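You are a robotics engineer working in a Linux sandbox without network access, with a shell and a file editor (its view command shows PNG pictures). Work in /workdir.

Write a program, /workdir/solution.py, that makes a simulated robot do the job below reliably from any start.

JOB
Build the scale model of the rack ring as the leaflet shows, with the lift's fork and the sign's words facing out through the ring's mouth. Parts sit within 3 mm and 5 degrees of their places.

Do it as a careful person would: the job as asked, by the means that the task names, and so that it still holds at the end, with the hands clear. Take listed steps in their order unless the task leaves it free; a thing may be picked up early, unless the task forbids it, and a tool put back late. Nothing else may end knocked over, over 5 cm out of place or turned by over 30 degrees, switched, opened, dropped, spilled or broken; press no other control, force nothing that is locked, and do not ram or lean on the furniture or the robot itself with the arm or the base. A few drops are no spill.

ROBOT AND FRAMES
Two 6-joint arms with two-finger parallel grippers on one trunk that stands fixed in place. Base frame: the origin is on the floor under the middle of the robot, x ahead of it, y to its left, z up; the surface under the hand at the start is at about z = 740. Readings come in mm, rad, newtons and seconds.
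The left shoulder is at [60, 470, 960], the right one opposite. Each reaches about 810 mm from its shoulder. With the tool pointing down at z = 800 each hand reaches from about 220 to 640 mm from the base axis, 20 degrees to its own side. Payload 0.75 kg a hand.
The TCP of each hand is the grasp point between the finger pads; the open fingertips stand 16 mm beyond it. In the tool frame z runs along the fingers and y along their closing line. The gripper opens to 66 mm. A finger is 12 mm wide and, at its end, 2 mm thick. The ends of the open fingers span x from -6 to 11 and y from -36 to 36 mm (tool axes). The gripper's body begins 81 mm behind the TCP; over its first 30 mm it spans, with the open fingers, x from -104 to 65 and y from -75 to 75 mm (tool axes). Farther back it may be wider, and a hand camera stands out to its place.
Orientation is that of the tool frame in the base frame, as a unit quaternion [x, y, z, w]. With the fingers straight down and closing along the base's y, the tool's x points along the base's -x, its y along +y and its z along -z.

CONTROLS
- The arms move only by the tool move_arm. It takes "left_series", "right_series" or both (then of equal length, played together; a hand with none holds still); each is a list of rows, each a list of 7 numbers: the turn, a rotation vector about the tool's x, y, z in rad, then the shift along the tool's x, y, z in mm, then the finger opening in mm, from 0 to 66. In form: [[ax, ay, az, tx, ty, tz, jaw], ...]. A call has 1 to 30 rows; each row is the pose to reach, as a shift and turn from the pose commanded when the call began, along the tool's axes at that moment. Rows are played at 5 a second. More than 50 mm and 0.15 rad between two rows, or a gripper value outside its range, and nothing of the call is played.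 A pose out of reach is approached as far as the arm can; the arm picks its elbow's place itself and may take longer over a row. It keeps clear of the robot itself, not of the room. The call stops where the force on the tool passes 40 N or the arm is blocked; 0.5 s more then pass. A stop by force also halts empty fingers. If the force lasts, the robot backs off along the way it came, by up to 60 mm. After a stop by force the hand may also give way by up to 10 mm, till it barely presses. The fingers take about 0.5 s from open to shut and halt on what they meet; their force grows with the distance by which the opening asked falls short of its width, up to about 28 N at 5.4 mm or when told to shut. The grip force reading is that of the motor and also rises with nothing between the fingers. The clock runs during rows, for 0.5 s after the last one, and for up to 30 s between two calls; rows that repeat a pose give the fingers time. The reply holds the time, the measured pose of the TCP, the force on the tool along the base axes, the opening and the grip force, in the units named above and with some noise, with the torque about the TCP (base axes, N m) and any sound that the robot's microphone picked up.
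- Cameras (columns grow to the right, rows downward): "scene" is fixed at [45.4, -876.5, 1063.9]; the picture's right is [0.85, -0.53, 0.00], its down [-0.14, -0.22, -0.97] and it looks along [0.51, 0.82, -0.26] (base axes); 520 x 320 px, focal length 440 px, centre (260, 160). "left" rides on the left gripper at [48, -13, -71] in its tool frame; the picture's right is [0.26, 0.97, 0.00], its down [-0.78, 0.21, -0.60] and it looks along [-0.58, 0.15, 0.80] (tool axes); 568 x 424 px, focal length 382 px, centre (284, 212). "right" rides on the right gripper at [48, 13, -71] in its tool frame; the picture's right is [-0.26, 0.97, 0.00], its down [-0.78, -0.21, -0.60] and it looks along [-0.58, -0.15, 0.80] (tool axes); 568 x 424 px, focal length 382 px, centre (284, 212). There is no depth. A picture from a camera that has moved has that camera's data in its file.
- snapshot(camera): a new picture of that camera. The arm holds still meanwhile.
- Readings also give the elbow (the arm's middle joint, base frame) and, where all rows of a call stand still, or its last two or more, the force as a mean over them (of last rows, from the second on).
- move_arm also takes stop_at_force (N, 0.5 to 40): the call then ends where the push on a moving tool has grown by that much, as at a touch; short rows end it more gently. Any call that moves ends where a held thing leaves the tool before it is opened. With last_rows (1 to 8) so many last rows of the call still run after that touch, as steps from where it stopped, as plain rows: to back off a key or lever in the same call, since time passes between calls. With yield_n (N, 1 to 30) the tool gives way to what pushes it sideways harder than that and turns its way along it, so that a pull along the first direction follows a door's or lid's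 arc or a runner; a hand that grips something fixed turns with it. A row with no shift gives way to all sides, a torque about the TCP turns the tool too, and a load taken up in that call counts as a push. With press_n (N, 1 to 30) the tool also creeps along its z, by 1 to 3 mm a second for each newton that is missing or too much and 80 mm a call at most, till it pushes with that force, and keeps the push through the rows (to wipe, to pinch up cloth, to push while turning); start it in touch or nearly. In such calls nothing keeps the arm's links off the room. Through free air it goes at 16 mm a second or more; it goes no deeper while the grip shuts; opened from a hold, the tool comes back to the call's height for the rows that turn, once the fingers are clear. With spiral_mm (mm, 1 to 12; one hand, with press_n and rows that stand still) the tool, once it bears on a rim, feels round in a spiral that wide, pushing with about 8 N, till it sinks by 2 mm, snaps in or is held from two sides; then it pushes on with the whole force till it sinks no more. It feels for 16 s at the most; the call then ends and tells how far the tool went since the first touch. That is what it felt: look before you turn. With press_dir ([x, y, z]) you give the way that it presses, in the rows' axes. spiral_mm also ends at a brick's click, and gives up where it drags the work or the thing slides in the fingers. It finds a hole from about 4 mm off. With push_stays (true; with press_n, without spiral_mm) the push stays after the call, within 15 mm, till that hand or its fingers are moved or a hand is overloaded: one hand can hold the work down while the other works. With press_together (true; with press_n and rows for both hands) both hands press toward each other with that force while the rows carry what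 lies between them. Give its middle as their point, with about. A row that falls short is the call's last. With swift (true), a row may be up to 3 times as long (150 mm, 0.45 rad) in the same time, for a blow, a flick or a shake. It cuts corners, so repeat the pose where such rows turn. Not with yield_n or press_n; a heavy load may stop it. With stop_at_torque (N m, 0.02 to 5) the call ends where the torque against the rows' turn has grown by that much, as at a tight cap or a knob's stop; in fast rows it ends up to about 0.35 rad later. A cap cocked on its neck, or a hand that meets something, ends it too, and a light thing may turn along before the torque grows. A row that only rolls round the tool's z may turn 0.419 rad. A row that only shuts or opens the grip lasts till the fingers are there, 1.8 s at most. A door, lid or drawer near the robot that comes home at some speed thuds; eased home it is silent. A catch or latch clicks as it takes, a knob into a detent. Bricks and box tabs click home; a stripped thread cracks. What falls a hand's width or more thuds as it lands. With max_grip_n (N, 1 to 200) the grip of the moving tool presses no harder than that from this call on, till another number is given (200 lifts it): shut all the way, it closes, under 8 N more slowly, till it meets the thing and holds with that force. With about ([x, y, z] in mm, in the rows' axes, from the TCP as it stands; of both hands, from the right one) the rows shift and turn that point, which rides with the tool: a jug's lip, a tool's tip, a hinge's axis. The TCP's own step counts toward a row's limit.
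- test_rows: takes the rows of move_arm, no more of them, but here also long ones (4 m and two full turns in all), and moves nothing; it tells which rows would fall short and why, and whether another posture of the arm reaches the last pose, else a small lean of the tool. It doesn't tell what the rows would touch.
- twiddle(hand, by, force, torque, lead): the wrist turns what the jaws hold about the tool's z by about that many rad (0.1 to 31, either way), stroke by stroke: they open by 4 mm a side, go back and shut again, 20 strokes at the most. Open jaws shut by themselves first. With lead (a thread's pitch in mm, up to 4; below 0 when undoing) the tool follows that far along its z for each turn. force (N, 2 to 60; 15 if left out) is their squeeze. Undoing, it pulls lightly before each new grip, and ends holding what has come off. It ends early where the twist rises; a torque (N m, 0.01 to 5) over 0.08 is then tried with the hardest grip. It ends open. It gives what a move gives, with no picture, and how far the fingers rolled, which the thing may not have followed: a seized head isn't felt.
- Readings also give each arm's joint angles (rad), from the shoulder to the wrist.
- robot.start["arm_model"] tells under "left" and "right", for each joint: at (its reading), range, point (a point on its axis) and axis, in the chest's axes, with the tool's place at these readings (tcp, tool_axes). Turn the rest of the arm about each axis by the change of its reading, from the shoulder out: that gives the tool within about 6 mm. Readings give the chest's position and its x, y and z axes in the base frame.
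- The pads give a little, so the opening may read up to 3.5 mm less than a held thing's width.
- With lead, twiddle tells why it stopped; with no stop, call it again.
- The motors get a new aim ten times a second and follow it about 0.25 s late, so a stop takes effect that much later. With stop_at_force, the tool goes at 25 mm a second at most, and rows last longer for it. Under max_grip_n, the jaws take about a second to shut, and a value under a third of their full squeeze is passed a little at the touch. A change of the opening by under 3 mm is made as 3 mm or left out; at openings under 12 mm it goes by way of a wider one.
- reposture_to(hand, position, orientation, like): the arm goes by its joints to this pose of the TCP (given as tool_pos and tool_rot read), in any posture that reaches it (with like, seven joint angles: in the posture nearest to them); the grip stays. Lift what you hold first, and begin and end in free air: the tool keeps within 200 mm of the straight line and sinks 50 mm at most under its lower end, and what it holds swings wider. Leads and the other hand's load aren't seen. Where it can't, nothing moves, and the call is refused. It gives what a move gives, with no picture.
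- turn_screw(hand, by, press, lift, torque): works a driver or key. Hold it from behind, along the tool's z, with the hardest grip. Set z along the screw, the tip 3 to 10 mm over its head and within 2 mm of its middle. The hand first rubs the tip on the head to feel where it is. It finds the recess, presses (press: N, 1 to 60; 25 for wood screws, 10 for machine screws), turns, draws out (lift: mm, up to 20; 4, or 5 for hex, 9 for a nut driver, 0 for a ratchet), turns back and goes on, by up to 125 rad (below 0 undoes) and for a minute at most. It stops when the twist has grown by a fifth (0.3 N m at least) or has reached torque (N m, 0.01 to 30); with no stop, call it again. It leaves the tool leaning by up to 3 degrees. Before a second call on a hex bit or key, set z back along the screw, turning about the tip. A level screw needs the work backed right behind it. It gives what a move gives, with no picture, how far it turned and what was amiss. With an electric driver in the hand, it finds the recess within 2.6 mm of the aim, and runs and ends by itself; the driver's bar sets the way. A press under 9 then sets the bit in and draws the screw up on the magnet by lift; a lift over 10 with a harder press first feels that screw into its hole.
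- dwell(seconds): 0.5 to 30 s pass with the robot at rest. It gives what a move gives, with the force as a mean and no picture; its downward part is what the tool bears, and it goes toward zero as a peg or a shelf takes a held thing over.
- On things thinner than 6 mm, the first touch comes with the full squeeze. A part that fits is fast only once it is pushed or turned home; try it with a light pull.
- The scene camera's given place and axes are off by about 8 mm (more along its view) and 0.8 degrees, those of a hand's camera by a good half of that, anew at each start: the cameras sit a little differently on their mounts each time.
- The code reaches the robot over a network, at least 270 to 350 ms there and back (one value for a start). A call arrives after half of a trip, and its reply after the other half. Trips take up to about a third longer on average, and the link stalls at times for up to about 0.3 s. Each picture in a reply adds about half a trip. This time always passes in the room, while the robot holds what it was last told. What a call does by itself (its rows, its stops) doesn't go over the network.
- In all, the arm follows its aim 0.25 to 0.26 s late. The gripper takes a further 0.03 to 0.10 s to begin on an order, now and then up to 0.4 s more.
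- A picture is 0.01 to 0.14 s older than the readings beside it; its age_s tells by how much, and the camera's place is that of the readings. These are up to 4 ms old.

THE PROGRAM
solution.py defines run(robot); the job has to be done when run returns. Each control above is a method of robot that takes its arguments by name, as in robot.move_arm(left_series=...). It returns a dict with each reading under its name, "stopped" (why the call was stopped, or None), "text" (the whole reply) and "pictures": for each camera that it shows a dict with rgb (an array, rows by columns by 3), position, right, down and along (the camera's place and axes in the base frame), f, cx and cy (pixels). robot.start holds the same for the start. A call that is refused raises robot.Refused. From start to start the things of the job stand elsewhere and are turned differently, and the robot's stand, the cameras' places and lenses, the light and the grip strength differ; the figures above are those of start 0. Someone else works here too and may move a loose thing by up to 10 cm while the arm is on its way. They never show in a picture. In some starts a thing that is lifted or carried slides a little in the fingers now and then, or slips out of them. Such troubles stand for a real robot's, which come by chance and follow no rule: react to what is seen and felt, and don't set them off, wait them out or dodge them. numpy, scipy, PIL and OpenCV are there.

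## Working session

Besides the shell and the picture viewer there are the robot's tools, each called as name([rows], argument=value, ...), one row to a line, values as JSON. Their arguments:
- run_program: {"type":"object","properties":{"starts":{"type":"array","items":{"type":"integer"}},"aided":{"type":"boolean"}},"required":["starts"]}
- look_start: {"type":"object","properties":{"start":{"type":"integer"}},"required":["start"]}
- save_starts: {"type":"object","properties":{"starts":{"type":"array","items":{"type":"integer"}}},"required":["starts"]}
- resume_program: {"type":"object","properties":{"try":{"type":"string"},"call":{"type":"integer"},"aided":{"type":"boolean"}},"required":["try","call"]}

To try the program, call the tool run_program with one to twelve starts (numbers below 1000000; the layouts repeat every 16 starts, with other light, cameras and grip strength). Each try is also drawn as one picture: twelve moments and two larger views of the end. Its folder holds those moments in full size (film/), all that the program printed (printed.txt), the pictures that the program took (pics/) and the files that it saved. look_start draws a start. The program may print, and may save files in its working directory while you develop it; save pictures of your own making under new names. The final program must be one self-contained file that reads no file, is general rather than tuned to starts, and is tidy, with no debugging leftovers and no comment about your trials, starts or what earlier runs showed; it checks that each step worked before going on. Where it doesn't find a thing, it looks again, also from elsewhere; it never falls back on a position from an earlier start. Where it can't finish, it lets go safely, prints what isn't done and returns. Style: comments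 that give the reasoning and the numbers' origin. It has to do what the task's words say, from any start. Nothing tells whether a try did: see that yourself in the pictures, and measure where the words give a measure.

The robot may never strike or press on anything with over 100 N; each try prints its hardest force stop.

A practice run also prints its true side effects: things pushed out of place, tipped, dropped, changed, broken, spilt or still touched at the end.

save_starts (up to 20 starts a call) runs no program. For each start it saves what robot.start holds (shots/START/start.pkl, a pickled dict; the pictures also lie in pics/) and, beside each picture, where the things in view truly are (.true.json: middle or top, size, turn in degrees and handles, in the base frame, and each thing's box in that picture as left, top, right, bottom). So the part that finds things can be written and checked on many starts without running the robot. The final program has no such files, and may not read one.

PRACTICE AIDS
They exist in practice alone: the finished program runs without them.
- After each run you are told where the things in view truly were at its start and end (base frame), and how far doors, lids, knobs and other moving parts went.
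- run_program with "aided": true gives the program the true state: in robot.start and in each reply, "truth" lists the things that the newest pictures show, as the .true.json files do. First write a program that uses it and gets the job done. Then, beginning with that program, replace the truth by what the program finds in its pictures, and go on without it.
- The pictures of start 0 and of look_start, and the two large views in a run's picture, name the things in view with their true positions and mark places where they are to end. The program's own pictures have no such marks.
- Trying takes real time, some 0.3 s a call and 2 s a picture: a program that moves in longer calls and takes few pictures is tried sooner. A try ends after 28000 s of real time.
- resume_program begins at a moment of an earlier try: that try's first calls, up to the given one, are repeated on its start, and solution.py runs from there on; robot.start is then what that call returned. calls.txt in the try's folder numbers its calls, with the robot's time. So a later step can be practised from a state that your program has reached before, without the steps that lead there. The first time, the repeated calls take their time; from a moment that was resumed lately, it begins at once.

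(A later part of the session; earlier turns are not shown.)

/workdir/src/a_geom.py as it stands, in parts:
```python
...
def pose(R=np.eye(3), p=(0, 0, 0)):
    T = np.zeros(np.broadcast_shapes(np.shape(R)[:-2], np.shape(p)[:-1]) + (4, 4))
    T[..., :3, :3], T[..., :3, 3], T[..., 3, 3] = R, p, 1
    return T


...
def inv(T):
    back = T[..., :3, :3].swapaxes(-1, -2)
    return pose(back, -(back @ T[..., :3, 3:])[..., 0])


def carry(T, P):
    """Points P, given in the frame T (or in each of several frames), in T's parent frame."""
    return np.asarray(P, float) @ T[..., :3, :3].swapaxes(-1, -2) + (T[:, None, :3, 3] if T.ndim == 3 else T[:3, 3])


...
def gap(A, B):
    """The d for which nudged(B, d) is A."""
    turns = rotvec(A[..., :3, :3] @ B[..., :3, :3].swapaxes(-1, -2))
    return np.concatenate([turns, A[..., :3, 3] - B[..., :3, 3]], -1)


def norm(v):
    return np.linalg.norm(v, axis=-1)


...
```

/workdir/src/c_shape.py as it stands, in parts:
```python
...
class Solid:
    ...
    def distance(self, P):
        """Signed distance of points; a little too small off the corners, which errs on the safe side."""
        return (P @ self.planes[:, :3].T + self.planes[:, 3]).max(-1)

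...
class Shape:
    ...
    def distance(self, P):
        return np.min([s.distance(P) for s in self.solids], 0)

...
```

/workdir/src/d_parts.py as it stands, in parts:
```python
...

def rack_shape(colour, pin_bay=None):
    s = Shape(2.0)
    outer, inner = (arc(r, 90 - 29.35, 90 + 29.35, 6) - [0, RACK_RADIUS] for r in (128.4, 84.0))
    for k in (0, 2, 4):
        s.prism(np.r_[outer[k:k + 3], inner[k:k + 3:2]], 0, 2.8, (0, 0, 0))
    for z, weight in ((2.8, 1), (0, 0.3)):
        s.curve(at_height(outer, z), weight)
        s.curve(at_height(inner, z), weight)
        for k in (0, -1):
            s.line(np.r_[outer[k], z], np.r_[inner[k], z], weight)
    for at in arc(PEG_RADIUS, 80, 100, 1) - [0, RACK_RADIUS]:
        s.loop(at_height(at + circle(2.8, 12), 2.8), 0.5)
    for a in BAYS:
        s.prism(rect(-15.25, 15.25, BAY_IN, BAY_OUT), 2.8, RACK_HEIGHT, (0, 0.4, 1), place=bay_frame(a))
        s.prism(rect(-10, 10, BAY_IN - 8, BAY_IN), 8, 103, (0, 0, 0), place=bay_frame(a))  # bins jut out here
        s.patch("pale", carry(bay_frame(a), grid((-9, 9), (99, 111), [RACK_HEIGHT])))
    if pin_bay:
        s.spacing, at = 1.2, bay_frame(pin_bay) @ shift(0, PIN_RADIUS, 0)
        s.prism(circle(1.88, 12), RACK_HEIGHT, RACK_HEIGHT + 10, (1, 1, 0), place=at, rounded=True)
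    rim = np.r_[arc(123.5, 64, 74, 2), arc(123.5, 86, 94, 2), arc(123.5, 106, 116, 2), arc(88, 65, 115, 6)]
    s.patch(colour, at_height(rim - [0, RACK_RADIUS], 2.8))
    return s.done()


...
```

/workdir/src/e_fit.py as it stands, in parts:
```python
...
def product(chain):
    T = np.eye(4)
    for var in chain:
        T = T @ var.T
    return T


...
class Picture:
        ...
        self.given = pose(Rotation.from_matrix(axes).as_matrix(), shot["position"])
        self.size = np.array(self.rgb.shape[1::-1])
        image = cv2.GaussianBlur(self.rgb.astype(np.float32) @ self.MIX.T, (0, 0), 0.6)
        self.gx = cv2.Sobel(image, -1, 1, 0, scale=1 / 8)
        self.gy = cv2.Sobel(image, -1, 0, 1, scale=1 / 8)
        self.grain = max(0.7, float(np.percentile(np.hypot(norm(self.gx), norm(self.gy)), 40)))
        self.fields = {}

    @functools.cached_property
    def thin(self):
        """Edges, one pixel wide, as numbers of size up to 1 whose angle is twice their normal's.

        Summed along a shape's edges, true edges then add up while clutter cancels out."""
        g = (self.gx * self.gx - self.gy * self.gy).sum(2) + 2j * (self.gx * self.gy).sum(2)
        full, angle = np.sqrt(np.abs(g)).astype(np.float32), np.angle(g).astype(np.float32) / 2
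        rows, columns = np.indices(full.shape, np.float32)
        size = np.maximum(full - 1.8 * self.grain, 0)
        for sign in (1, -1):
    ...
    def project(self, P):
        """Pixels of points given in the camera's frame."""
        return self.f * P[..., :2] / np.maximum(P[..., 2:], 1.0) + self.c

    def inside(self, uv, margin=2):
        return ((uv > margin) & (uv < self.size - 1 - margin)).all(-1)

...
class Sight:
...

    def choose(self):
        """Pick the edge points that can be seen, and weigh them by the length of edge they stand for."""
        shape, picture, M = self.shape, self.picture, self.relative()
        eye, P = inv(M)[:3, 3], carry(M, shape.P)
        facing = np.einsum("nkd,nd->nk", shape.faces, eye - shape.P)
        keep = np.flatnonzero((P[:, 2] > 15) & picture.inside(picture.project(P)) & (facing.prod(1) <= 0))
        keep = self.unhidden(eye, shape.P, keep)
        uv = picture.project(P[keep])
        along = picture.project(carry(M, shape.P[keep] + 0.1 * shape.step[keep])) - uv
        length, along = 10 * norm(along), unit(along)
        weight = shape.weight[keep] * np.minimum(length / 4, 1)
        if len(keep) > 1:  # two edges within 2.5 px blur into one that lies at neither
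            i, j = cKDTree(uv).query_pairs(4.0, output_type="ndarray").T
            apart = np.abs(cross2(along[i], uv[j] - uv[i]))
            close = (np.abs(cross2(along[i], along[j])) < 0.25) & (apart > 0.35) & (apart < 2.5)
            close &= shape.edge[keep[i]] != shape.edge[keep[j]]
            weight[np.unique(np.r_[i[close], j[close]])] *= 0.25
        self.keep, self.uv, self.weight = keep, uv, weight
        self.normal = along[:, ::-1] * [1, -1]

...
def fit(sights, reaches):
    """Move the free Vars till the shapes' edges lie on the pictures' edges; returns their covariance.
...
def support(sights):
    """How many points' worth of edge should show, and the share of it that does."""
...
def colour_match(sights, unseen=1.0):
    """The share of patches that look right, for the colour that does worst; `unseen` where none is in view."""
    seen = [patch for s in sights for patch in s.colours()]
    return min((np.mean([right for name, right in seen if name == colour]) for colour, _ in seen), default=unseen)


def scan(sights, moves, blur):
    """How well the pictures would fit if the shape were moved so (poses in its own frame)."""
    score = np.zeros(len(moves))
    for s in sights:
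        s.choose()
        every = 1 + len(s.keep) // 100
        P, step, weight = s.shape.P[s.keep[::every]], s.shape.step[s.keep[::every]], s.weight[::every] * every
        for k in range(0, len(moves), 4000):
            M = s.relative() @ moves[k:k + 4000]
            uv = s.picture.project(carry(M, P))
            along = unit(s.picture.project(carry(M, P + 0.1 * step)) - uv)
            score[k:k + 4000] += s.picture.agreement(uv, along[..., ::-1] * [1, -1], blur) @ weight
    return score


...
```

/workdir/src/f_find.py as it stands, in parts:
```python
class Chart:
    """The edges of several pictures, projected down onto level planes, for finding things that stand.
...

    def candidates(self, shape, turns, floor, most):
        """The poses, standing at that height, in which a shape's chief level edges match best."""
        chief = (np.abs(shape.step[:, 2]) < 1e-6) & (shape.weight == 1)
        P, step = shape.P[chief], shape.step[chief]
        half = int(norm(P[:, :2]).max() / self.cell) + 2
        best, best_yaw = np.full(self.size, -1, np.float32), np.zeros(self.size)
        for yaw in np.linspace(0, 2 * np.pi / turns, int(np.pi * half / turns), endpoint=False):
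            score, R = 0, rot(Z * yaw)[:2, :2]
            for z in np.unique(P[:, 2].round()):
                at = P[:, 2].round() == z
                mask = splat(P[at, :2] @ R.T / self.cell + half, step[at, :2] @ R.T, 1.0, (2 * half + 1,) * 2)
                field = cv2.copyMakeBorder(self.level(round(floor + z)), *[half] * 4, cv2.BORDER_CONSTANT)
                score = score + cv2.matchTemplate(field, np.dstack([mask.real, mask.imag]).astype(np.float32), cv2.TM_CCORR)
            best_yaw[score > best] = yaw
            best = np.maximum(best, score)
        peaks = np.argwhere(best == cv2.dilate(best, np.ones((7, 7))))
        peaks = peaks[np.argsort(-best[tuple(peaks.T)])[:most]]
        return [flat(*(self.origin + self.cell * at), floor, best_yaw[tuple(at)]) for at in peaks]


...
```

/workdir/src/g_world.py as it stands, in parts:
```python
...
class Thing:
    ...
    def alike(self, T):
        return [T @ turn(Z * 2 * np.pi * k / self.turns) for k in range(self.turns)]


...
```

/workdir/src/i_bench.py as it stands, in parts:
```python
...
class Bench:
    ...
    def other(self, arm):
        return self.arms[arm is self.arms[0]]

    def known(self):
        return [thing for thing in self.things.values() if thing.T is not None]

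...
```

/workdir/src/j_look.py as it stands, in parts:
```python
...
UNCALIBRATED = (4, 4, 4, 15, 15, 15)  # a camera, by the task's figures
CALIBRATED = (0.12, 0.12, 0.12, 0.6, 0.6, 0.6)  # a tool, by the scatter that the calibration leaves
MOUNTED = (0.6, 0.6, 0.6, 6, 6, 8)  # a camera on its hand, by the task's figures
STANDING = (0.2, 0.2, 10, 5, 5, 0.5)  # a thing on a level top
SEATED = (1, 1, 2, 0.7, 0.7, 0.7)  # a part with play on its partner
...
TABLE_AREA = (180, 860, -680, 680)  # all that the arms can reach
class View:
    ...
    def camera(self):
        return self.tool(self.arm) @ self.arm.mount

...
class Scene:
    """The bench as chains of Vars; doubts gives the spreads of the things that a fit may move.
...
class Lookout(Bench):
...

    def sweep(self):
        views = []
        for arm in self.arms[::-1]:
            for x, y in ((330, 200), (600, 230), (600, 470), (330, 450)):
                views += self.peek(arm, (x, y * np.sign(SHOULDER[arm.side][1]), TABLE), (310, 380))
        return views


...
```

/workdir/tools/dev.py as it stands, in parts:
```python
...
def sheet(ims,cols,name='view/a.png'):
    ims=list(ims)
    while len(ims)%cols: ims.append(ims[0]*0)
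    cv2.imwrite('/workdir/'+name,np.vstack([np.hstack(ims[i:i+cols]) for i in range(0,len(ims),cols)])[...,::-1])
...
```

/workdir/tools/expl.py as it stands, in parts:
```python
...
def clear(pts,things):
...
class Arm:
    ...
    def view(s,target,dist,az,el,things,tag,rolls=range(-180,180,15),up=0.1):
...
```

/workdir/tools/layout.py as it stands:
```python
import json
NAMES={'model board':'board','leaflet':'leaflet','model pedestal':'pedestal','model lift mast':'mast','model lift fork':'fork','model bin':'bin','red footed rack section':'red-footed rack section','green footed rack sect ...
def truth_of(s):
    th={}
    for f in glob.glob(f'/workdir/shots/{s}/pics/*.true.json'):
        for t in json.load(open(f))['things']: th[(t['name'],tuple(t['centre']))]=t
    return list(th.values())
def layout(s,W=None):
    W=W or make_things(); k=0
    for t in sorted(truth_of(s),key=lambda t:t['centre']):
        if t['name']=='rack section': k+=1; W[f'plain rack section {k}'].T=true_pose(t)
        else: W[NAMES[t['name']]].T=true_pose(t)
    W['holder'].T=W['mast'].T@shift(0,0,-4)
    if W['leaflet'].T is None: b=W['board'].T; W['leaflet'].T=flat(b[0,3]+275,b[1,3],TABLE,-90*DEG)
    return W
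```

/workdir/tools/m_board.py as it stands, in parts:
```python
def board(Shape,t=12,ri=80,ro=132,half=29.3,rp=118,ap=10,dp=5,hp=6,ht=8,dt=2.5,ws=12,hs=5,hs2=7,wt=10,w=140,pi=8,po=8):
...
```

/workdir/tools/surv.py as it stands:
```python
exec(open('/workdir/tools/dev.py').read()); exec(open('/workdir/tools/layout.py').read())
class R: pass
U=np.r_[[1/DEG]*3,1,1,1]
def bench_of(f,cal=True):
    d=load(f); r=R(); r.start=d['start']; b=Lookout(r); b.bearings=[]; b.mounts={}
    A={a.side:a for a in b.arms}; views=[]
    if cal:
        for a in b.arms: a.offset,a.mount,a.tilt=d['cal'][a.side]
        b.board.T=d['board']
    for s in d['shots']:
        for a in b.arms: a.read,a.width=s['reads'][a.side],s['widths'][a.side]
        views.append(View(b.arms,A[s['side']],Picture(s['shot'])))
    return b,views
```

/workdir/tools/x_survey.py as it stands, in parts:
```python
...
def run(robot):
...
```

run_program(starts=[1,2,4,5,8,10,13,15], aided=true)

```text
start 1: the program ran to its end; ended at 144 s after 54 calls; force stops 0; side effects: none; picture: runs/015_start1/film.png
truly, at the start (base frame, mm): model board middle [483.0, -40.0, 750.0], turned -90.0 degrees; red footed rack section middle [460.0, 390.0, 800.0], turned 104.0 degrees; rack section middle [382.0, 197.0, 794.0], turned 159.0 degrees; rack section middle [524.0, 181.0, 794.0], turned -86.0 degrees; rack section middle [668.0, 302.0, 794.0], turned 103.0 degrees; green footed rack section middle [661.0, -394.0, 800.0], turned 167.0 degrees; model pedestal middle [476.0, -268.0, 753.0], turned 25.0 degrees; model lift mast middle [557.0, -280.0, 788.0], turned -90.0 degrees; model lift fork middle [381.0, -249.0, 749.0], turned 141.0 degrees; model bin middle [670.0, -150.0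, 748.0], turned 164.0 degrees; model tie beam middle [400.0, -421.0, 744.0], turned -34.0 degrees; model sign middle [619.0, -280.0, 760.0], turned -90.0 degrees
truly, at the end (base frame, mm): model board middle [483.0, -40.0, 750.0], turned -90.0 degrees; red footed rack section middle [460.0, 390.0, 800.0], turned 104.0 degrees; rack section middle [382.0, 197.0, 794.0], turned 159.0 degrees; rack section middle [524.0, 181.0, 794.0], turned -86.0 degrees; rack section middle [668.0, 302.0, 794.0], turned 103.0 degrees; green footed rack section middle [661.0, -394.0, 800.0], turned 167.0 degrees; model pedestal middle [476.0, -268.0, 753.0], turned 25.0 degrees; model lift mast middle [557.0, -280.0, 788.0], turned -90.0 degrees; model lift fork middle [381.0, -249.0, 749.0], turned 141.0 degrees; model bin middle [670.0, -150.0, 748.0], turned 164.0 degrees; model tie beam middle [400.0, -421.0, 744.0], turned -34.0 degrees; model sign middle [619.0, -280.0, 760.0], turned -90.0 degrees
left [ 1.43  0.57 -0.85 -1.4  -2.28  0.7 ] [-0.11  0.04] [ 0.07 -0.04 -0.02  0.28 -0.    0.55]
right [ 0.34  0.17 -0.15 -3.14  1.03 -4.53] [-0.18 -0.02] [-0.1  -0.01  0.    0.18 -0.02  0.18]
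14 [0.12 0.11 0.09 0.95 0.83 0.62]
board [484.15 -47.29 740.  ] -90.82476175219486
time 136.47172951698303

start 2: the program ran to its end; ended at 167 s after 56 calls; force stops 0; side effects: none; picture: runs/015_start2/film.png
truly, at the start (base frame, mm): model board middle [517.0, 50.0, 750.0], turned -96.0 degrees; red footed rack section middle [535.0, 527.0, 800.0], turned -122.0 degrees; rack section middle [371.0, 437.0, 794.0], turned 74.0 degrees; rack section middle [486.0, 306.0, 794.0], turned -61.0 degrees; rack section middle [664.0, 321.0, 794.0], turned -175.0 degrees; green footed rack section middle [646.0, -343.0, 800.0], turned 5.0 degrees; model pedestal middle [404.0, -461.0, 753.0], turned -64.0 degrees; model lift mast middle [557.0, -180.0, 788.0], turned -90.0 degrees; model lift fork middle [750.0, -246.0, 749.0], turned 121.0 degrees; model bin middle [500.0, -147.0, 748.0], turned 2.0 degrees; model tie beam middle [385.0, -315.0, 744.0], turned 89.0 degrees; model sign middle [619.0, -180.0, 760.0], turned -90.0 degrees
truly, at the end (base frame, mm): model board middle [517.0, 50.0, 750.0], turned -96.0 degrees; red footed rack section middle [535.0, 527.0, 800.0], turned -122.0 degrees; rack section middle [371.0, 437.0, 794.0], turned 74.0 degrees; rack section middle [486.0, 306.0, 794.0], turned -61.0 degrees; rack section middle [664.0, 321.0, 794.0], turned -175.0 degrees; green footed rack section middle [646.0, -343.0, 800.0], turned 5.0 degrees; model pedestal middle [404.0, -461.0, 753.0], turned -64.0 degrees; model lift fork middle [750.0, -246.0, 749.0], turned 121.0 degrees; model bin middle [500.0, -147.0, 748.0], turned 2.0 degrees; model tie beam middle [385.0, -315.0, 744.0], turned 89.0 degrees
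left [ 0.44  0.02  0.11 -1.06 -1.55  1.57] [-0.24  0.08] [-0.12  0.13  0.01  0.09 -0.11  0.08]
right [-0.93  0.52  0.27  1.66 -0.62 -1.55] [ 0.41 -0.41] [ 0.08 -0.07 -0.03  0.12  0.18  0.11]
14 [0.22 0.13 0.17 1.31 1.56 0.8 ]
board [520.66  49.46 740.  ] -95.98812449441228
time 142.69105553627014

start 4: the program ran to its end; ended at 149 s after 53 calls; force stops 0; side effects: none; picture: runs/015_start4/film.png
truly, at the start (base frame, mm): model board middle [432.0, -91.0, 750.0], turned -84.0 degrees; red footed rack section middle [574.0, 293.0, 800.0], turned -20.0 degrees; rack section middle [291.0, 316.0, 794.0], turned 28.0 degrees; rack section middle [408.0, 160.0, 794.0], turned -95.0 degrees; rack section middle [561.0, 129.0, 794.0], turned -20.0 degrees; green footed rack section middle [574.0, -486.0, 800.0], turned -31.0 degrees; model pedestal middle [272.0, -334.0, 753.0], turned 11.0 degrees; model lift mast middle [457.0, -330.0, 788.0], turned -90.0 degrees; model lift fork middle [580.0, -370.0, 749.0], turned 43.0 degrees; model bin middle [302.0, -402.0, 748.0], turned -11.0 degrees; model tie beam middle [453.0, -522.0, 744.0], turned -70.0 degrees; model sign middle [519.0, -330.0, 760.0], turned -90.0 degrees
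truly, at the end (base frame, mm): model board middle [432.0, -91.0, 750.0], turned -84.0 degrees; red footed rack section middle [574.0, 293.0, 800.0], turned -20.0 degrees; rack section middle [291.0, 316.0, 794.0], turned 28.0 degrees; rack section middle [408.0, 160.0, 794.0], turned -95.0 degrees; rack section middle [561.0, 129.0, 794.0], turned -20.0 degrees; green footed rack section middle [574.0, -486.0, 800.0], turned -31.0 degrees; model pedestal middle [272.0, -334.0, 753.0], turned 11.0 degrees; model lift mast middle [457.0, -330.0, 788.0], turned -90.0 degrees; model lift fork middle [580.0, -370.0, 749.0], turned 43.0 degrees; model bin middle [302.0, -402.0, 748.0], turned -11.0 degrees; model tie beam middle [453.0, -522.0, 744.0], turned -70.0 degrees; model sign middle [519.0, -330.0, 760.0], turned -90.0 degrees
left [-0.57  0.12 -0.43  0.73  2.27  2.44] [-0.39  0.26] [-0.04 -0.01  0.02  0.09 -0.14  0.52]
right [ 0.91  0.09  0.   -1.77 -0.07 -0.84] [0.03 0.03] [ 0.   -0.01 -0.02  0.21  0.14 -0.07]
14 [0.22 0.19 0.08 1.27 1.27 1.18]
board [429.99 -90.11 740.  ] -83.65829159235355
time 138.64198756217957

start 5: the program ran to its end; ended at 150 s after 53 calls; force stops 0; side effects: none; picture: runs/015_start5/film.png
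truly, at the start (base frame, mm): model board middle [380.0, -64.0, 750.0], turned -9.0 degrees; red footed rack section middle [434.0, 270.0, 800.0], turned 145.0 degrees; rack section middle [279.0, 293.0, 794.0], turned 147.0 degrees; rack section middle [392.0, 161.0, 794.0], turned -174.0 degrees; rack section middle [642.0, 150.0, 794.0], turned 94.0 degrees; green footed rack section middle [541.0, -521.0, 800.0], turned 126.0 degrees; model pedestal middle [327.0, -290.0, 753.0], turned -150.0 degrees; model lift mast middle [457.0, -280.0, 788.0], turned -90.0 degrees; model lift fork middle [284.0, -369.0, 749.0], turned -136.0 degrees; model bin middle [251.0, -296.0, 748.0], turned -179.0 degrees; model tie beam middle [330.0, -567.0, 744.0], turned 11.0 degrees; model sign middle [519.0, -280.0, 760.0], turned -90.0 degrees; leaflet middle [723.0, -164.0, 873.0], turned -93.0 degrees
truly, at the end (base frame, mm): model board middle [380.0, -64.0, 750.0], turned -9.0 degrees; red footed rack section middle [434.0, 270.0, 800.0], turned 145.0 degrees; rack section middle [279.0, 293.0, 794.0], turned 147.0 degrees; rack section middle [392.0, 161.0, 794.0], turned -174.0 degrees; rack section middle [642.0, 150.0, 794.0], turned 94.0 degrees; green footed rack section middle [541.0, -521.0, 800.0], turned 126.0 degrees; model pedestal middle [327.0, -290.0, 753.0], turned -150.0 degrees; model lift mast middle [457.0, -280.0, 788.0], turned -90.0 degrees; model lift fork middle [284.0, -369.0, 749.0], turned -136.0 degrees; model bin middle [251.0, -296.0, 748.0], turned -179.0 degrees; model tie beam middle [330.0, -567.0, 744.0], turned 11.0 degrees; model sign middle [519.0, -280.0, 760.0], turned -90.0 degrees
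left [-0.94  0.06  0.45  0.14 -0.2  -0.36] [-0.26 -0.06] [-0.16  0.05 -0.03  0.12  0.02 -0.05]
right [-1.37  0.04 -0.54  4.96 -1.66 -3.99] [0.41 0.3 ] [ 0.03  0.1  -0.05 -0.03  0.23  0.09]
14 [0.28 0.29 0.19 1.88 1.64 0.83]
board [386.66 -58.41 740.  ] -8.222196358038506
time 149.22862076759338

start 8: the program ran to its end; ended at 158 s after 53 calls; force stops 0; side effects: none; picture: runs/015_start8/film.png
truly, at the start (base frame, mm): model board middle [487.0, -18.0, 750.0], turned -92.0 degrees; red footed rack section middle [545.0, 445.0, 800.0], turned -159.0 degrees; rack section middle [397.0, 240.0, 794.0], turned -106.0 degrees; rack section middle [546.0, 252.0, 794.0], turned -110.0 degrees; rack section middle [735.0, 231.0, 794.0], turned -93.0 degrees; green footed rack section middle [564.0, -516.0, 800.0], turned 2.0 degrees; model pedestal middle [540.0, -376.0, 753.0], turned 26.0 degrees; model lift mast middle [557.0, -230.0, 788.0], turned -90.0 degrees; model lift fork middle [383.0, -385.0, 749.0], turned -76.0 degrees; model bin middle [484.0, -275.0, 748.0], turned -5.0 degrees; model tie beam middle [674.0, -447.0, 744.0], turned 93.0 degrees; model sign middle [619.0, -230.0, 760.0], turned -90.0 degrees
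truly, at the end (base frame, mm): model board middle [487.0, -18.0, 750.0], turned -92.0 degrees; red footed rack section middle [545.0, 445.0, 800.0], turned -159.0 degrees; rack section middle [397.0, 240.0, 794.0], turned -106.0 degrees; rack section middle [546.0, 252.0, 794.0], turned -110.0 degrees; rack section middle [735.0, 231.0, 794.0], turned -93.0 degrees; green footed rack section middle [564.0, -516.0, 800.0], turned 2.0 degrees; model pedestal middle [540.0, -376.0, 753.0], turned 26.0 degrees; model lift mast middle [557.0, -230.0, 788.0], turned -90.0 degrees; model lift fork middle [383.0, -385.0, 749.0], turned -76.0 degrees; model bin middle [484.0, -275.0, 748.0], turned -5.0 degrees; model tie beam middle [674.0, -447.0, 744.0], turned 93.0 degrees; model sign middle [619.0, -230.0, 760.0], turned -90.0 degrees
left [-0.81  0.34 -0.23  1.56  0.89 -0.35] [-0.38  0.04] [-0.16  0.14  0.02  0.1  -0.18  0.16]
right [-0.59 -0.    0.29  1.52 -0.34 -2.54] [ 0.13 -0.11] [ 0.08 -0.   -0.03  0.03  0.13  0.04]
14 [0.3  0.17 0.14 0.89 1.19 0.97]
board [487.4  -17.75 740.  ] -91.86594277378667
time 152.68992280960083

start 10: the program ran to its end; ended at 156 s after 54 calls; force stops 0; side effects: none; picture: runs/015_start10/film.png
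truly, at the start (base frame, mm): model board middle [510.0, -50.0, 750.0], turned -90.0 degrees; red footed rack section middle [394.0, 338.0, 800.0], turned -94.0 degrees; rack section middle [342.0, 188.0, 794.0], turned -31.0 degrees; rack section middle [603.0, 372.0, 794.0], turned -84.0 degrees; rack section middle [537.0, 224.0, 794.0], turned -154.0 degrees; green footed rack section middle [674.0, -399.0, 800.0], turned 44.0 degrees; model pedestal middle [353.0, -330.0, 753.0], turned 113.0 degrees; model lift mast middle [557.0, -280.0, 788.0], turned -90.0 degrees; model lift fork middle [390.0, -250.0, 749.0], turned -130.0 degrees; model bin middle [462.0, -281.0, 748.0], turned -153.0 degrees; model tie beam middle [439.0, -461.0, 744.0], turned 78.0 degrees; model sign middle [619.0, -280.0, 760.0], turned -90.0 degrees
truly, at the end (base frame, mm): model board middle [510.0, -50.0, 750.0], turned -90.0 degrees; red footed rack section middle [394.0, 338.0, 800.0], turned -94.0 degrees; rack section middle [342.0, 188.0, 794.0], turned -31.0 degrees; rack section middle [603.0, 372.0, 794.0], turned -84.0 degrees; rack section middle [537.0, 224.0, 794.0], turned -154.0 degrees; green footed rack section middle [674.0, -399.0, 800.0], turned 44.0 degrees; model pedestal middle [353.0, -330.0, 753.0], turned 113.0 degrees; model lift mast middle [557.0, -280.0, 788.0], turned -90.0 degrees; model lift fork middle [390.0, -250.0, 749.0], turned -130.0 degrees; model bin middle [462.0, -281.0, 748.0], turned -153.0 degrees; model tie beam middle [439.0, -461.0, 744.0], turned 78.0 degrees; model sign middle [619.0, -280.0, 760.0], turned -90.0 degrees
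left [-0.18  0.95 -0.08  0.78  0.25  0.  ] [-0.14 -0.86] [-0.04 -0.    0.02  0.28 -0.17  0.14]
right [ 0.88  0.58  0.05 -2.68 -0.01  0.92] [-0.04 -0.5 ] [-0.06  0.02 -0.03  0.11  0.13  0.05]
14 [0.14 0.2  0.07 1.65 1.14 1.04]
board [508.74 -51.53 740.  ] -90.00609562027628
time 149.26791524887085

start 13: the program ran to its end; ended at 143 s after 52 calls; force stops 0; side effects: none; picture: runs/015_start13/film.png
truly, at the start (base frame, mm): model board middle [453.0, -14.0, 750.0], turned -95.0 degrees; red footed rack section middle [436.0, 440.0, 800.0], turned -163.0 degrees; rack section middle [302.0, 361.0, 794.0], turned 68.0 degrees; rack section middle [416.0, 271.0, 794.0], turned -97.0 degrees; rack section middle [557.0, 229.0, 794.0], turned 22.0 degrees; green footed rack section middle [640.0, -381.0, 800.0], turned -35.0 degrees; model pedestal middle [446.0, -289.0, 753.0], turned 169.0 degrees; model lift mast middle [507.0, -230.0, 788.0], turned -90.0 degrees; model lift fork middle [362.0, -205.0, 749.0], turned 111.0 degrees; model bin middle [264.0, -94.0, 748.0], turned 177.0 degrees; model tie beam middle [374.0, -419.0, 744.0], turned -88.0 degrees; model sign middle [569.0, -230.0, 760.0], turned -90.0 degrees
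truly, at the end (base frame, mm): model board middle [453.0, -14.0, 750.0], turned -95.0 degrees; red footed rack section middle [436.0, 440.0, 800.0], turned -163.0 degrees; rack section middle [302.0, 361.0, 794.0], turned 68.0 degrees; rack section middle [416.0, 271.0, 794.0], turned -97.0 degrees; rack section middle [557.0, 229.0, 794.0], turned 22.0 degrees; green footed rack section middle [640.0, -381.0, 800.0], turned -35.0 degrees; model pedestal middle [446.0, -289.0, 753.0], turned 169.0 degrees; model lift mast middle [507.0, -230.0, 788.0], turned -90.0 degrees; model lift fork middle [362.0, -205.0, 749.0], turned 111.0 degrees; model bin middle [264.0, -94.0, 748.0], turned 177.0 degrees; model tie beam middle [374.0, -419.0, 744.0], turned -88.0 degrees; model sign middle [569.0, -230.0, 760.0], turned -90.0 degrees
left [-0.96  0.47 -0.38  3.09  1.7   0.86] [-0.42 -0.09] [-0.06  0.07  0.06  0.1  -0.35  0.  ]
right [ 1.51  0.21 -0.3  -4.59  1.2  -2.47] [-0.38 -0.08] [ 0.01  0.04 -0.06 -0.03  0.23  0.1 ]
14 [0.16 0.16 0.15 1.28 1.49 0.67]
board [449.67 -16.78 740.  ] -94.46409801514028
time 139.15181612968445

start 15: the program ran to its end; ended at 147 s after 51 calls; force stops 0; side effects: none; picture: runs/015_start15/film.png
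truly, at the start (base frame, mm): model board middle [435.0, 97.0, 750.0], turned -89.0 degrees; red footed rack section middle [485.0, 559.0, 800.0], turned -50.0 degrees; rack section middle [429.0, 349.0, 794.0], turned -19.0 degrees; rack section middle [334.0, 507.0, 794.0], turned -112.0 degrees; rack section middle [585.0, 330.0, 794.0], turned -174.0 degrees; green footed rack section middle [463.0, -420.0, 800.0], turned 95.0 degrees; model pedestal middle [461.0, -218.0, 753.0], turned 29.0 degrees; model lift mast middle [507.0, -130.0, 788.0], turned -90.0 degrees; model lift fork middle [298.0, -133.0, 749.0], turned -144.0 degrees; model bin middle [434.0, -117.0, 748.0], turned 65.0 degrees; model tie beam middle [370.0, -150.0, 744.0], turned 85.0 degrees; model sign middle [569.0, -130.0, 760.0], turned -90.0 degrees; leaflet middle [761.0, -37.0, 873.0], turned -110.0 degrees
truly, at the end (base frame, mm): model board middle [435.0, 97.0, 750.0], turned -89.0 degrees; red footed rack section middle [485.0, 559.0, 800.0], turned -50.0 degrees; rack section middle [429.0, 349.0, 794.0], turned -19.0 degrees; rack section middle [334.0, 507.0, 794.0], turned -112.0 degrees; rack section middle [585.0, 330.0, 794.0], turned -174.0 degrees; green footed rack section middle [463.0, -420.0, 800.0], turned 95.0 degrees; model pedestal middle [461.0, -218.0, 753.0], turned 29.0 degrees; model lift mast middle [507.0, -130.0, 788.0], turned -90.0 degrees; model lift fork middle [298.0, -133.0, 749.0], turned -144.0 degrees; model bin middle [434.0, -117.0, 748.0], turned 65.0 degrees; model tie beam middle [370.0, -150.0, 744.0], turned 85.0 degrees; model sign middle [569.0, -130.0, 760.0], turned -90.0 degrees
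left [ 0.41  0.08  0.11 -1.76  0.33  0.57] [ 0.14 -0.21] [-0.07  0.05  0.03  0.12 -0.24  0.27]
right [ 0.8   0.9  -0.49 -1.47 -0.3  -4.77] [ 0.3  -0.32] [ 0.01  0.01 -0.07  0.05  0.26  0.19]
14 [0.17 0.14 0.31 0.92 1.01 0.79]
board [434.48  99.59 740.  ] -88.57856090166402
time 137.01390957832336
```

```bash
cd /workdir && python - <<'E'
p='/workdir/src/e_fit.py'; s=open(p).read()
s=s.replace('''    def choose(self):
''','''    def choose(self, margin=2):
''').replace("picture.inside(picture.project(P)) & (facing","picture.inside(picture.project(P), margin) & (facing")
s=s.replace('''def scan(sights, moves, blur):''','''def scan(sights, moves, blur, margin=-20):''').replace('''        s.choose()
        every =''','''        s.choose(margin)
        every =''')
open(p,'w').write(s)
p='/workdir/src/d_parts.py'; s=open(p).read()
s=s.replace("def rack_shape(","@functools.cache\ndef rack_shape(")
open(p,'w').write(s)
p='/workdir/src/f_find.py'; s=open(p).read()
s=s.replace("    def candidates(self","    @functools.lru_cache(1)\n    def candidates(self")
open(p,'w').write(s)
p='/workdir/src/j_look.py'; s=open(p).read()
s=s.replace("CALIBRATED = (0.12, 0.12, 0.12, 0.6, 0.6, 0.6)","CALIBRATED = (0.2, 0.2, 0.2, 0.9, 0.9, 0.9)")
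s=s.replace("STANDING = (0.2, 0.2, 10, 5, 5, 0.5)","STANDING = (0.3, 0.3, 10, 5, 5, 0.9)")
s=s.replace('''    def sweep(self):''','''    # ---- Finding things

    def rate(self, thing, T, views):
        """Fit a standing thing from a guess. Returns how well the pictures bear it out (0 to 1), and its pose."""
        thing.T = T
        scene = Scene(self, {thing: STANDING})
        sights = sorted(scene.sights(views, [thing]), key=lambda s: -s.weight.sum())[:6]
        thing.T = None
        if not sights:
            return 0.0, T
        fit(sights, (5, 3, 2))
        due, share = support(sights)
        return share * due / (due + 5) * min(1.0, 0.4 + colour_match(sights)), product(scene.chains[thing])

    def search(self, things, views, area=TABLE_AREA):
        """Look for these things, standing anywhere in the area; those that aren't found are left without a pose."""
        chart = Chart([view.picture for view in views], [view.camera() for view in views], area, 1.5)
        for thing in things:
            thing.T = None
        for thing in things:
            rated = [(0.0, None)]
            for T in chart.candidates(thing.shape, thing.turns, thing.floor, 14):
                middle = carry(T, thing.shape.centre)
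                if all(other.shape.distance(carry(inv(other.T), middle)) > 6 for other in self.known()):
                    rated.append(self.rate(thing, T, views))
                if rated[-1][0] > 0.68:
                    break
            score, T = max(rated, key=lambda result: result[0])
            thing.T = T if score > 0.45 else None

    def sweep(self):''')
open(p,'w').write(s)
E
cat > /tmp/t9.py <<'E'
exec(open('/workdir/tools/surv.py').read())
import time
_rate=Lookout.rate; log={}
def rate(self,thing,T,views):
    r=_rate(self,thing,T,views); log.setdefault(thing.name,[]).append(r); return r
Lookout.rate=rate
for s in map(int,sys.argv[1:]):
    b,vs=bench_of(glob.glob(f'runs/015_start{s}/survey.pkl')[0]); W=layout(s); log.clear(); t=time.time()
    fix=b.board.T@inv(W['board'].T)
    names=[n for n in b.things if 'rack' in n]+['holder','tie beam','fork','pedestal','bin']
    b.search([b.things[n] for n in names],vs)
    print('start',s,round(time.time()-t),'s')
    for n in names:
        th=b.things[n]
        def err(T):
            es=[gap(A,fix@W[m].T) for m in W if m.split()[0]==n.split()[0] for A in th.alike(T)]
            return min(es,key=lambda e:norm(e[3:])+20*abs(e[2]))
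        print('  ',n[:9].ljust(9),None if th.T is None else (err(th.T)*U)[2:].round(1),' '.join(f"{r[0]:.2f}{'*' if norm(err(r[1])[3:])<5 and abs(err(r[1])[2])<0.15 else ''}" for r in log.get(n,[])))
E
(python /tmp/t9.py 1 2 4 5 > /tmp/o1 2>&1 & python /tmp/t9.py 8 10 13 15 > /tmp/o2 2>&1; wait); cat /tmp/o1 /tmp/o2
```

```text
start 1 193 s
   plain rac [   0.9 -205.5   91.6    0.3] 0.67 0.74
   plain rac [-0.2 -0.2 -0.1  1.2] 0.67 0.79*
   plain rac [-0.1  0.3  0.6  0.8] 0.67 0.81*
   red-foote None 0.30 0.30 0.19 0.20 0.22 0.17
   green-foo [-0.2  0.6  1.2  0.6] 0.80*
   holder    [ 0.2  0.6 -0.3  0.4] 0.71*
   tie beam  [ 0.1  2.  -0.3  0.1] 0.84*
   fork      [ 0.   1.2 -0.6 -0.4] 0.71*
   pedestal  [-0.8  0.7 -0.5 -0.7] 0.85*
   bin       [-0.4  3.8 -0.1 -2.1] 0.77*
start 2 111 s
   plain rac [-0.4  1.4  0.6 -0.6] 0.75*
   plain rac [164.  164.2  88.6   0.1] 0.79
   plain rac [-0.1  1.   0.2 -0.4] 0.79*
   red-foote None 0.26 0.29 0.19 0.08 0.18
   green-foo [-0.6 -2.5 -1.  -0.5] 0.66* 0.29 0.48 0.08 0.18
   holder    [-0.  -1.  -1.3 -0.6] 0.68*
   tie beam  [-0.3 -1.9  0.7  1.3] 0.79*
   fork      [ 0.4  1.  -3.  -1.3] 0.62* 0.10 0.12 0.04 0.07 0.03 0.08
   pedestal  None 0.00 0.11 0.19 0.25 0.30 0.04
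   bin       [-0.3  0.9 -1.1 -3.5] 0.75*
start 4 115 s
   plain rac [-0.1 -0.2  0.1  0.2] 0.44 0.76*
   plain rac [  0.3  11.1 164.7   0.5] 0.44 0.73
   plain rac [ 0.5 -1.5 -0.1  0.1] 0.44 0.73*
   red-foote None 0.28 0.30 0.20 0.18 0.11 0.19
   green-foo [-0.6 -1.   1.1  0. ] 0.71*
   holder    [ 0.4 -0.6 -1.   0.2] 0.67* 0.50 0.36 0.30 0.31 0.35 0.32 0.27 0.30 0.27 0.30 0.10 0.15 0.10
   tie beam  [ 0.4  0.3 -0.2 -0.4] 0.78*
   fork      [ 0.1  0.8 -1.8 -0.7] 0.64* 0.32 0.28 0.08 0.11
   pedestal  [-0.8 -0.1  0.8 -0.4] 0.79*
   bin       [ 1.1 -0.6 -1.3 -0.5] 0.63* 0.12 0.12 0.12 0.11 0.12 0.17 0.09 0.10 0.08 0.12 0.09
start 5 109 s
   plain rac [-0.5  1.  -0.5 -0.6] 0.60 0.79*
   plain rac [ 0.1  0.3  0.2 -0.1] 0.60 0.67 0.36 0.52 0.82*
   plain rac [-40.9  40.2 108.8  -0.6] 0.60 0.69
   red-foote None 0.31 0.23 0.20 0.32 0.14 0.20 0.17 0.15
   green-foo [-0.1 -4.   0.   0.9] 0.80*
   holder    [-0.1 -0.5 -0.6  0.3] 0.71*
   tie beam  [-0.4 -4.   0.6  0.2] 0.84*
   fork      [-0.4 -2.2  0.4  0.2] 0.73*
   pedestal  [-1.4 -1.5 -0.8 -0.8] 0.83*
   bin       [-0.7 -2.7  0.5 -0.4] 0.16 0.73*
start 8 175 s
   plain rac [ 0.3 -1.3  0.8  0.1] 0.81*
   plain rac [ 0.5 -1.2  0.2 -0.4] 0.80*
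   plain rac [-0.3 -2.3 -0.7 -0.1] 0.77*
   red-foote [-0.3 -2.8 -0.2 -0.2] 0.31 0.83*
   green-foo [-0.1 -2.3  1.7  0.4] 0.79*
   holder    [ 0.2 -0.5  0.1  0.6] 0.72*
   tie beam  [ 0.2 -1.1 -0.9  0.1] 0.84*
   fork      [-0.3 -2.1 -0.3  0. ] 0.71*
   pedestal  [-0.5 -0.9  0.1 -0.5] 0.81*
   bin       [ 0.2 -0.7 -2.7 -2. ] 0.77*
start 10 117 s
   plain rac [ 0.1 -0.  -0.1  0.5] 0.80*
   plain rac [-62.6  52.1 150.5   0.6] 0.68
   plain rac [ 0.4 -0.3  1.1  0.3] 0.80*
   red-foote None 0.29 0.30 0.20 0.10 0.08
   green-foo [-0.2 -0.3  0.7 -0. ] 0.29 0.76*
   holder    [ 0.3 -0.3 -0.5  0.8] 0.72*
   tie beam  [ 24.8 362.4 333.7   0. ] 0.34 0.34 0.33 0.33 0.34 0.54 0.52 0.54 0.12 0.12 0.36
   fork      [ 0.3 -0.2 -1.3 -0.4] 0.74*
   pedestal  [ 0.2  1.2 -0.7 -0.5] 0.82*
   bin       [-0.2  0.4 -2.5 -2. ] 0.75*
start 13 110 s
   plain rac [-0.2  1.9  0.3 -0.2] 0.76*
   plain rac [-0.3  2.1  1.1  0.3] 0.81*
   plain rac [-0.3  1.7 -0.9 -0.2] 0.76*
   red-foote [-0.7  3.6 -1.2 -0.5] 0.30 0.79*
   green-foo [-0.7 -3.5 -1.   0.7] 0.79*
   holder    [ 0.6 -2.3 -0.8  0.7] 0.63* 0.45 0.32 0.34 0.34 0.32 0.31 0.14 0.33 0.29 0.27 0.29
   tie beam  [-0.6 -3.5 -0.1  0.2] 0.84*
   fork      [ 0.1 -1.6 -0.1  0.1] 0.69*
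   pedestal  [-0.4 -1.7 -1.8 -0.9] 0.81*
   bin       [-0.1 -2.3 -0.4 -2.3] 0.72*
start 15 115 s
   plain rac [ 0.2  1.6  0.2 -0.2] 0.77*
   plain rac [-0.2  1.  -0.9  0.7] 0.79*
   plain rac [-0.1  0.6 -0.2  0.4] 0.75*
   red-foote [-0.1  1.9 -0.8  0.9] 0.76*
   green-foo [ 0.1 -1.7  0.5 -0.9] 0.76*
   holder    [-0.1 -0.9 -1.2  0.2] 0.66* 0.24 0.20 0.21 0.20 0.11 0.42 0.27 0.17 0.27 0.23 0.20 0.13 0.28
   tie beam  [ 0.3 -0.6 -0.7 -0.4] 0.83*
   fork      [-0.3 -1.2 -0.9 -0.7] 0.68* 0.36 0.10 0.06 0.06 0.13 0.45 0.00
   pedestal  [-1.  -0.1 -0.6 -0.2] 0.78*
   bin       [-0.   0.  -1.2 -2.1] 0.73*
```

```bash
cd /workdir && cat > /tmp/t10.py <<'E'
exec(open('/workdir/tools/surv.py').read())
import cProfile,pstats
b,vs=bench_of('runs/015_start10/survey.pkl')
names=[n for n in b.things if 'rack' in n]+['holder','tie beam','fork','pedestal','bin']
cProfile.run('b.search([b.things[n] for n in names],vs)','/tmp/prof')
pstats.Stats('/tmp/prof').sort_stats('cumtime').print_stats(22)
b2,vs2=bench_of('runs/015_start2/survey.pkl')
sheet([cv2.resize(v.picture.rgb,None,fx=0.8,fy=0.8,interpolation=cv2.INTER_AREA) for v in vs[14:18]+vs2[14:18]],4)
E
python /tmp/t10.py | cut -c1-150 | tail -28; nproc; python -c "import cv2;print(cv2.getNumThreads())"
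```

```text
   Ordered by: cumulative time
   List reduced from 269 to 22 due to restriction <22>

   ncalls  tottime  percall  cumtime  percall filename:lineno(function)
        1    0.000    0.000  104.337  104.337 {built-in method builtins.exec}
        1    0.000    0.000  104.337  104.337 <string>:1(<module>)
        1    0.004    0.004  104.337  104.337 /workdir/src/j_look.py:215(search)
        8    1.925    0.241   98.989   12.374 /workdir/src/f_find.py:31(candidates)
     1572   80.803    0.051   80.803    0.051 {matchTemplate}
     1572    0.890    0.001   13.833    0.009 /workdir/src/f_find.py:18(level)
    94093    4.920    0.000    4.920    0.000 {method 'reduce' of 'numpy.ufunc' objects}
       25    0.001    0.000    4.468    0.179 /workdir/src/j_look.py:203(rate)
    29997    0.063    0.000    4.089    0.000 /workdir/src/a_geom.py:74(norm)
      198    0.883    0.004    3.243    0.016 /workdir/src/e_fit.py:35(soften)
       25    0.071    0.003    2.788    0.112 /workdir/src/e_fit.py:207(fit)
     5124    2.481    0.000    2.481    0.000 /workdir/src/e_fit.py:83(project)
     1054    0.234    0.000    2.335    0.002 /workdir/src/e_fit.py:131(choose)
      504    0.006    0.000    2.290    0.005 /workdir/src/e_fit.py:151(measure)
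     1180    0.100    0.000    1.973    0.002 /workdir/src/e_fit.py:122(unhidden)
     1770    0.474    0.000    1.915    0.001 /workdir/src/f_find.py:52(splat)
     1378    0.756    0.001    1.890    0.001 /workdir/src/e_fit.py:87(inside)
     9507    0.270    0.000    1.609    0.000 /workdir/src/c_shape.py:124(hides)
    23976    1.526    0.000    1.543    0.000 /workdir/src/a_geom.py:58(carry)
     1572    1.287    0.001    1.287    0.001 {copyMakeBorder}
     3148    0.019    0.000    1.238    0.000 {method 'all' of 'numpy.ndarray' objects}


2
2
```

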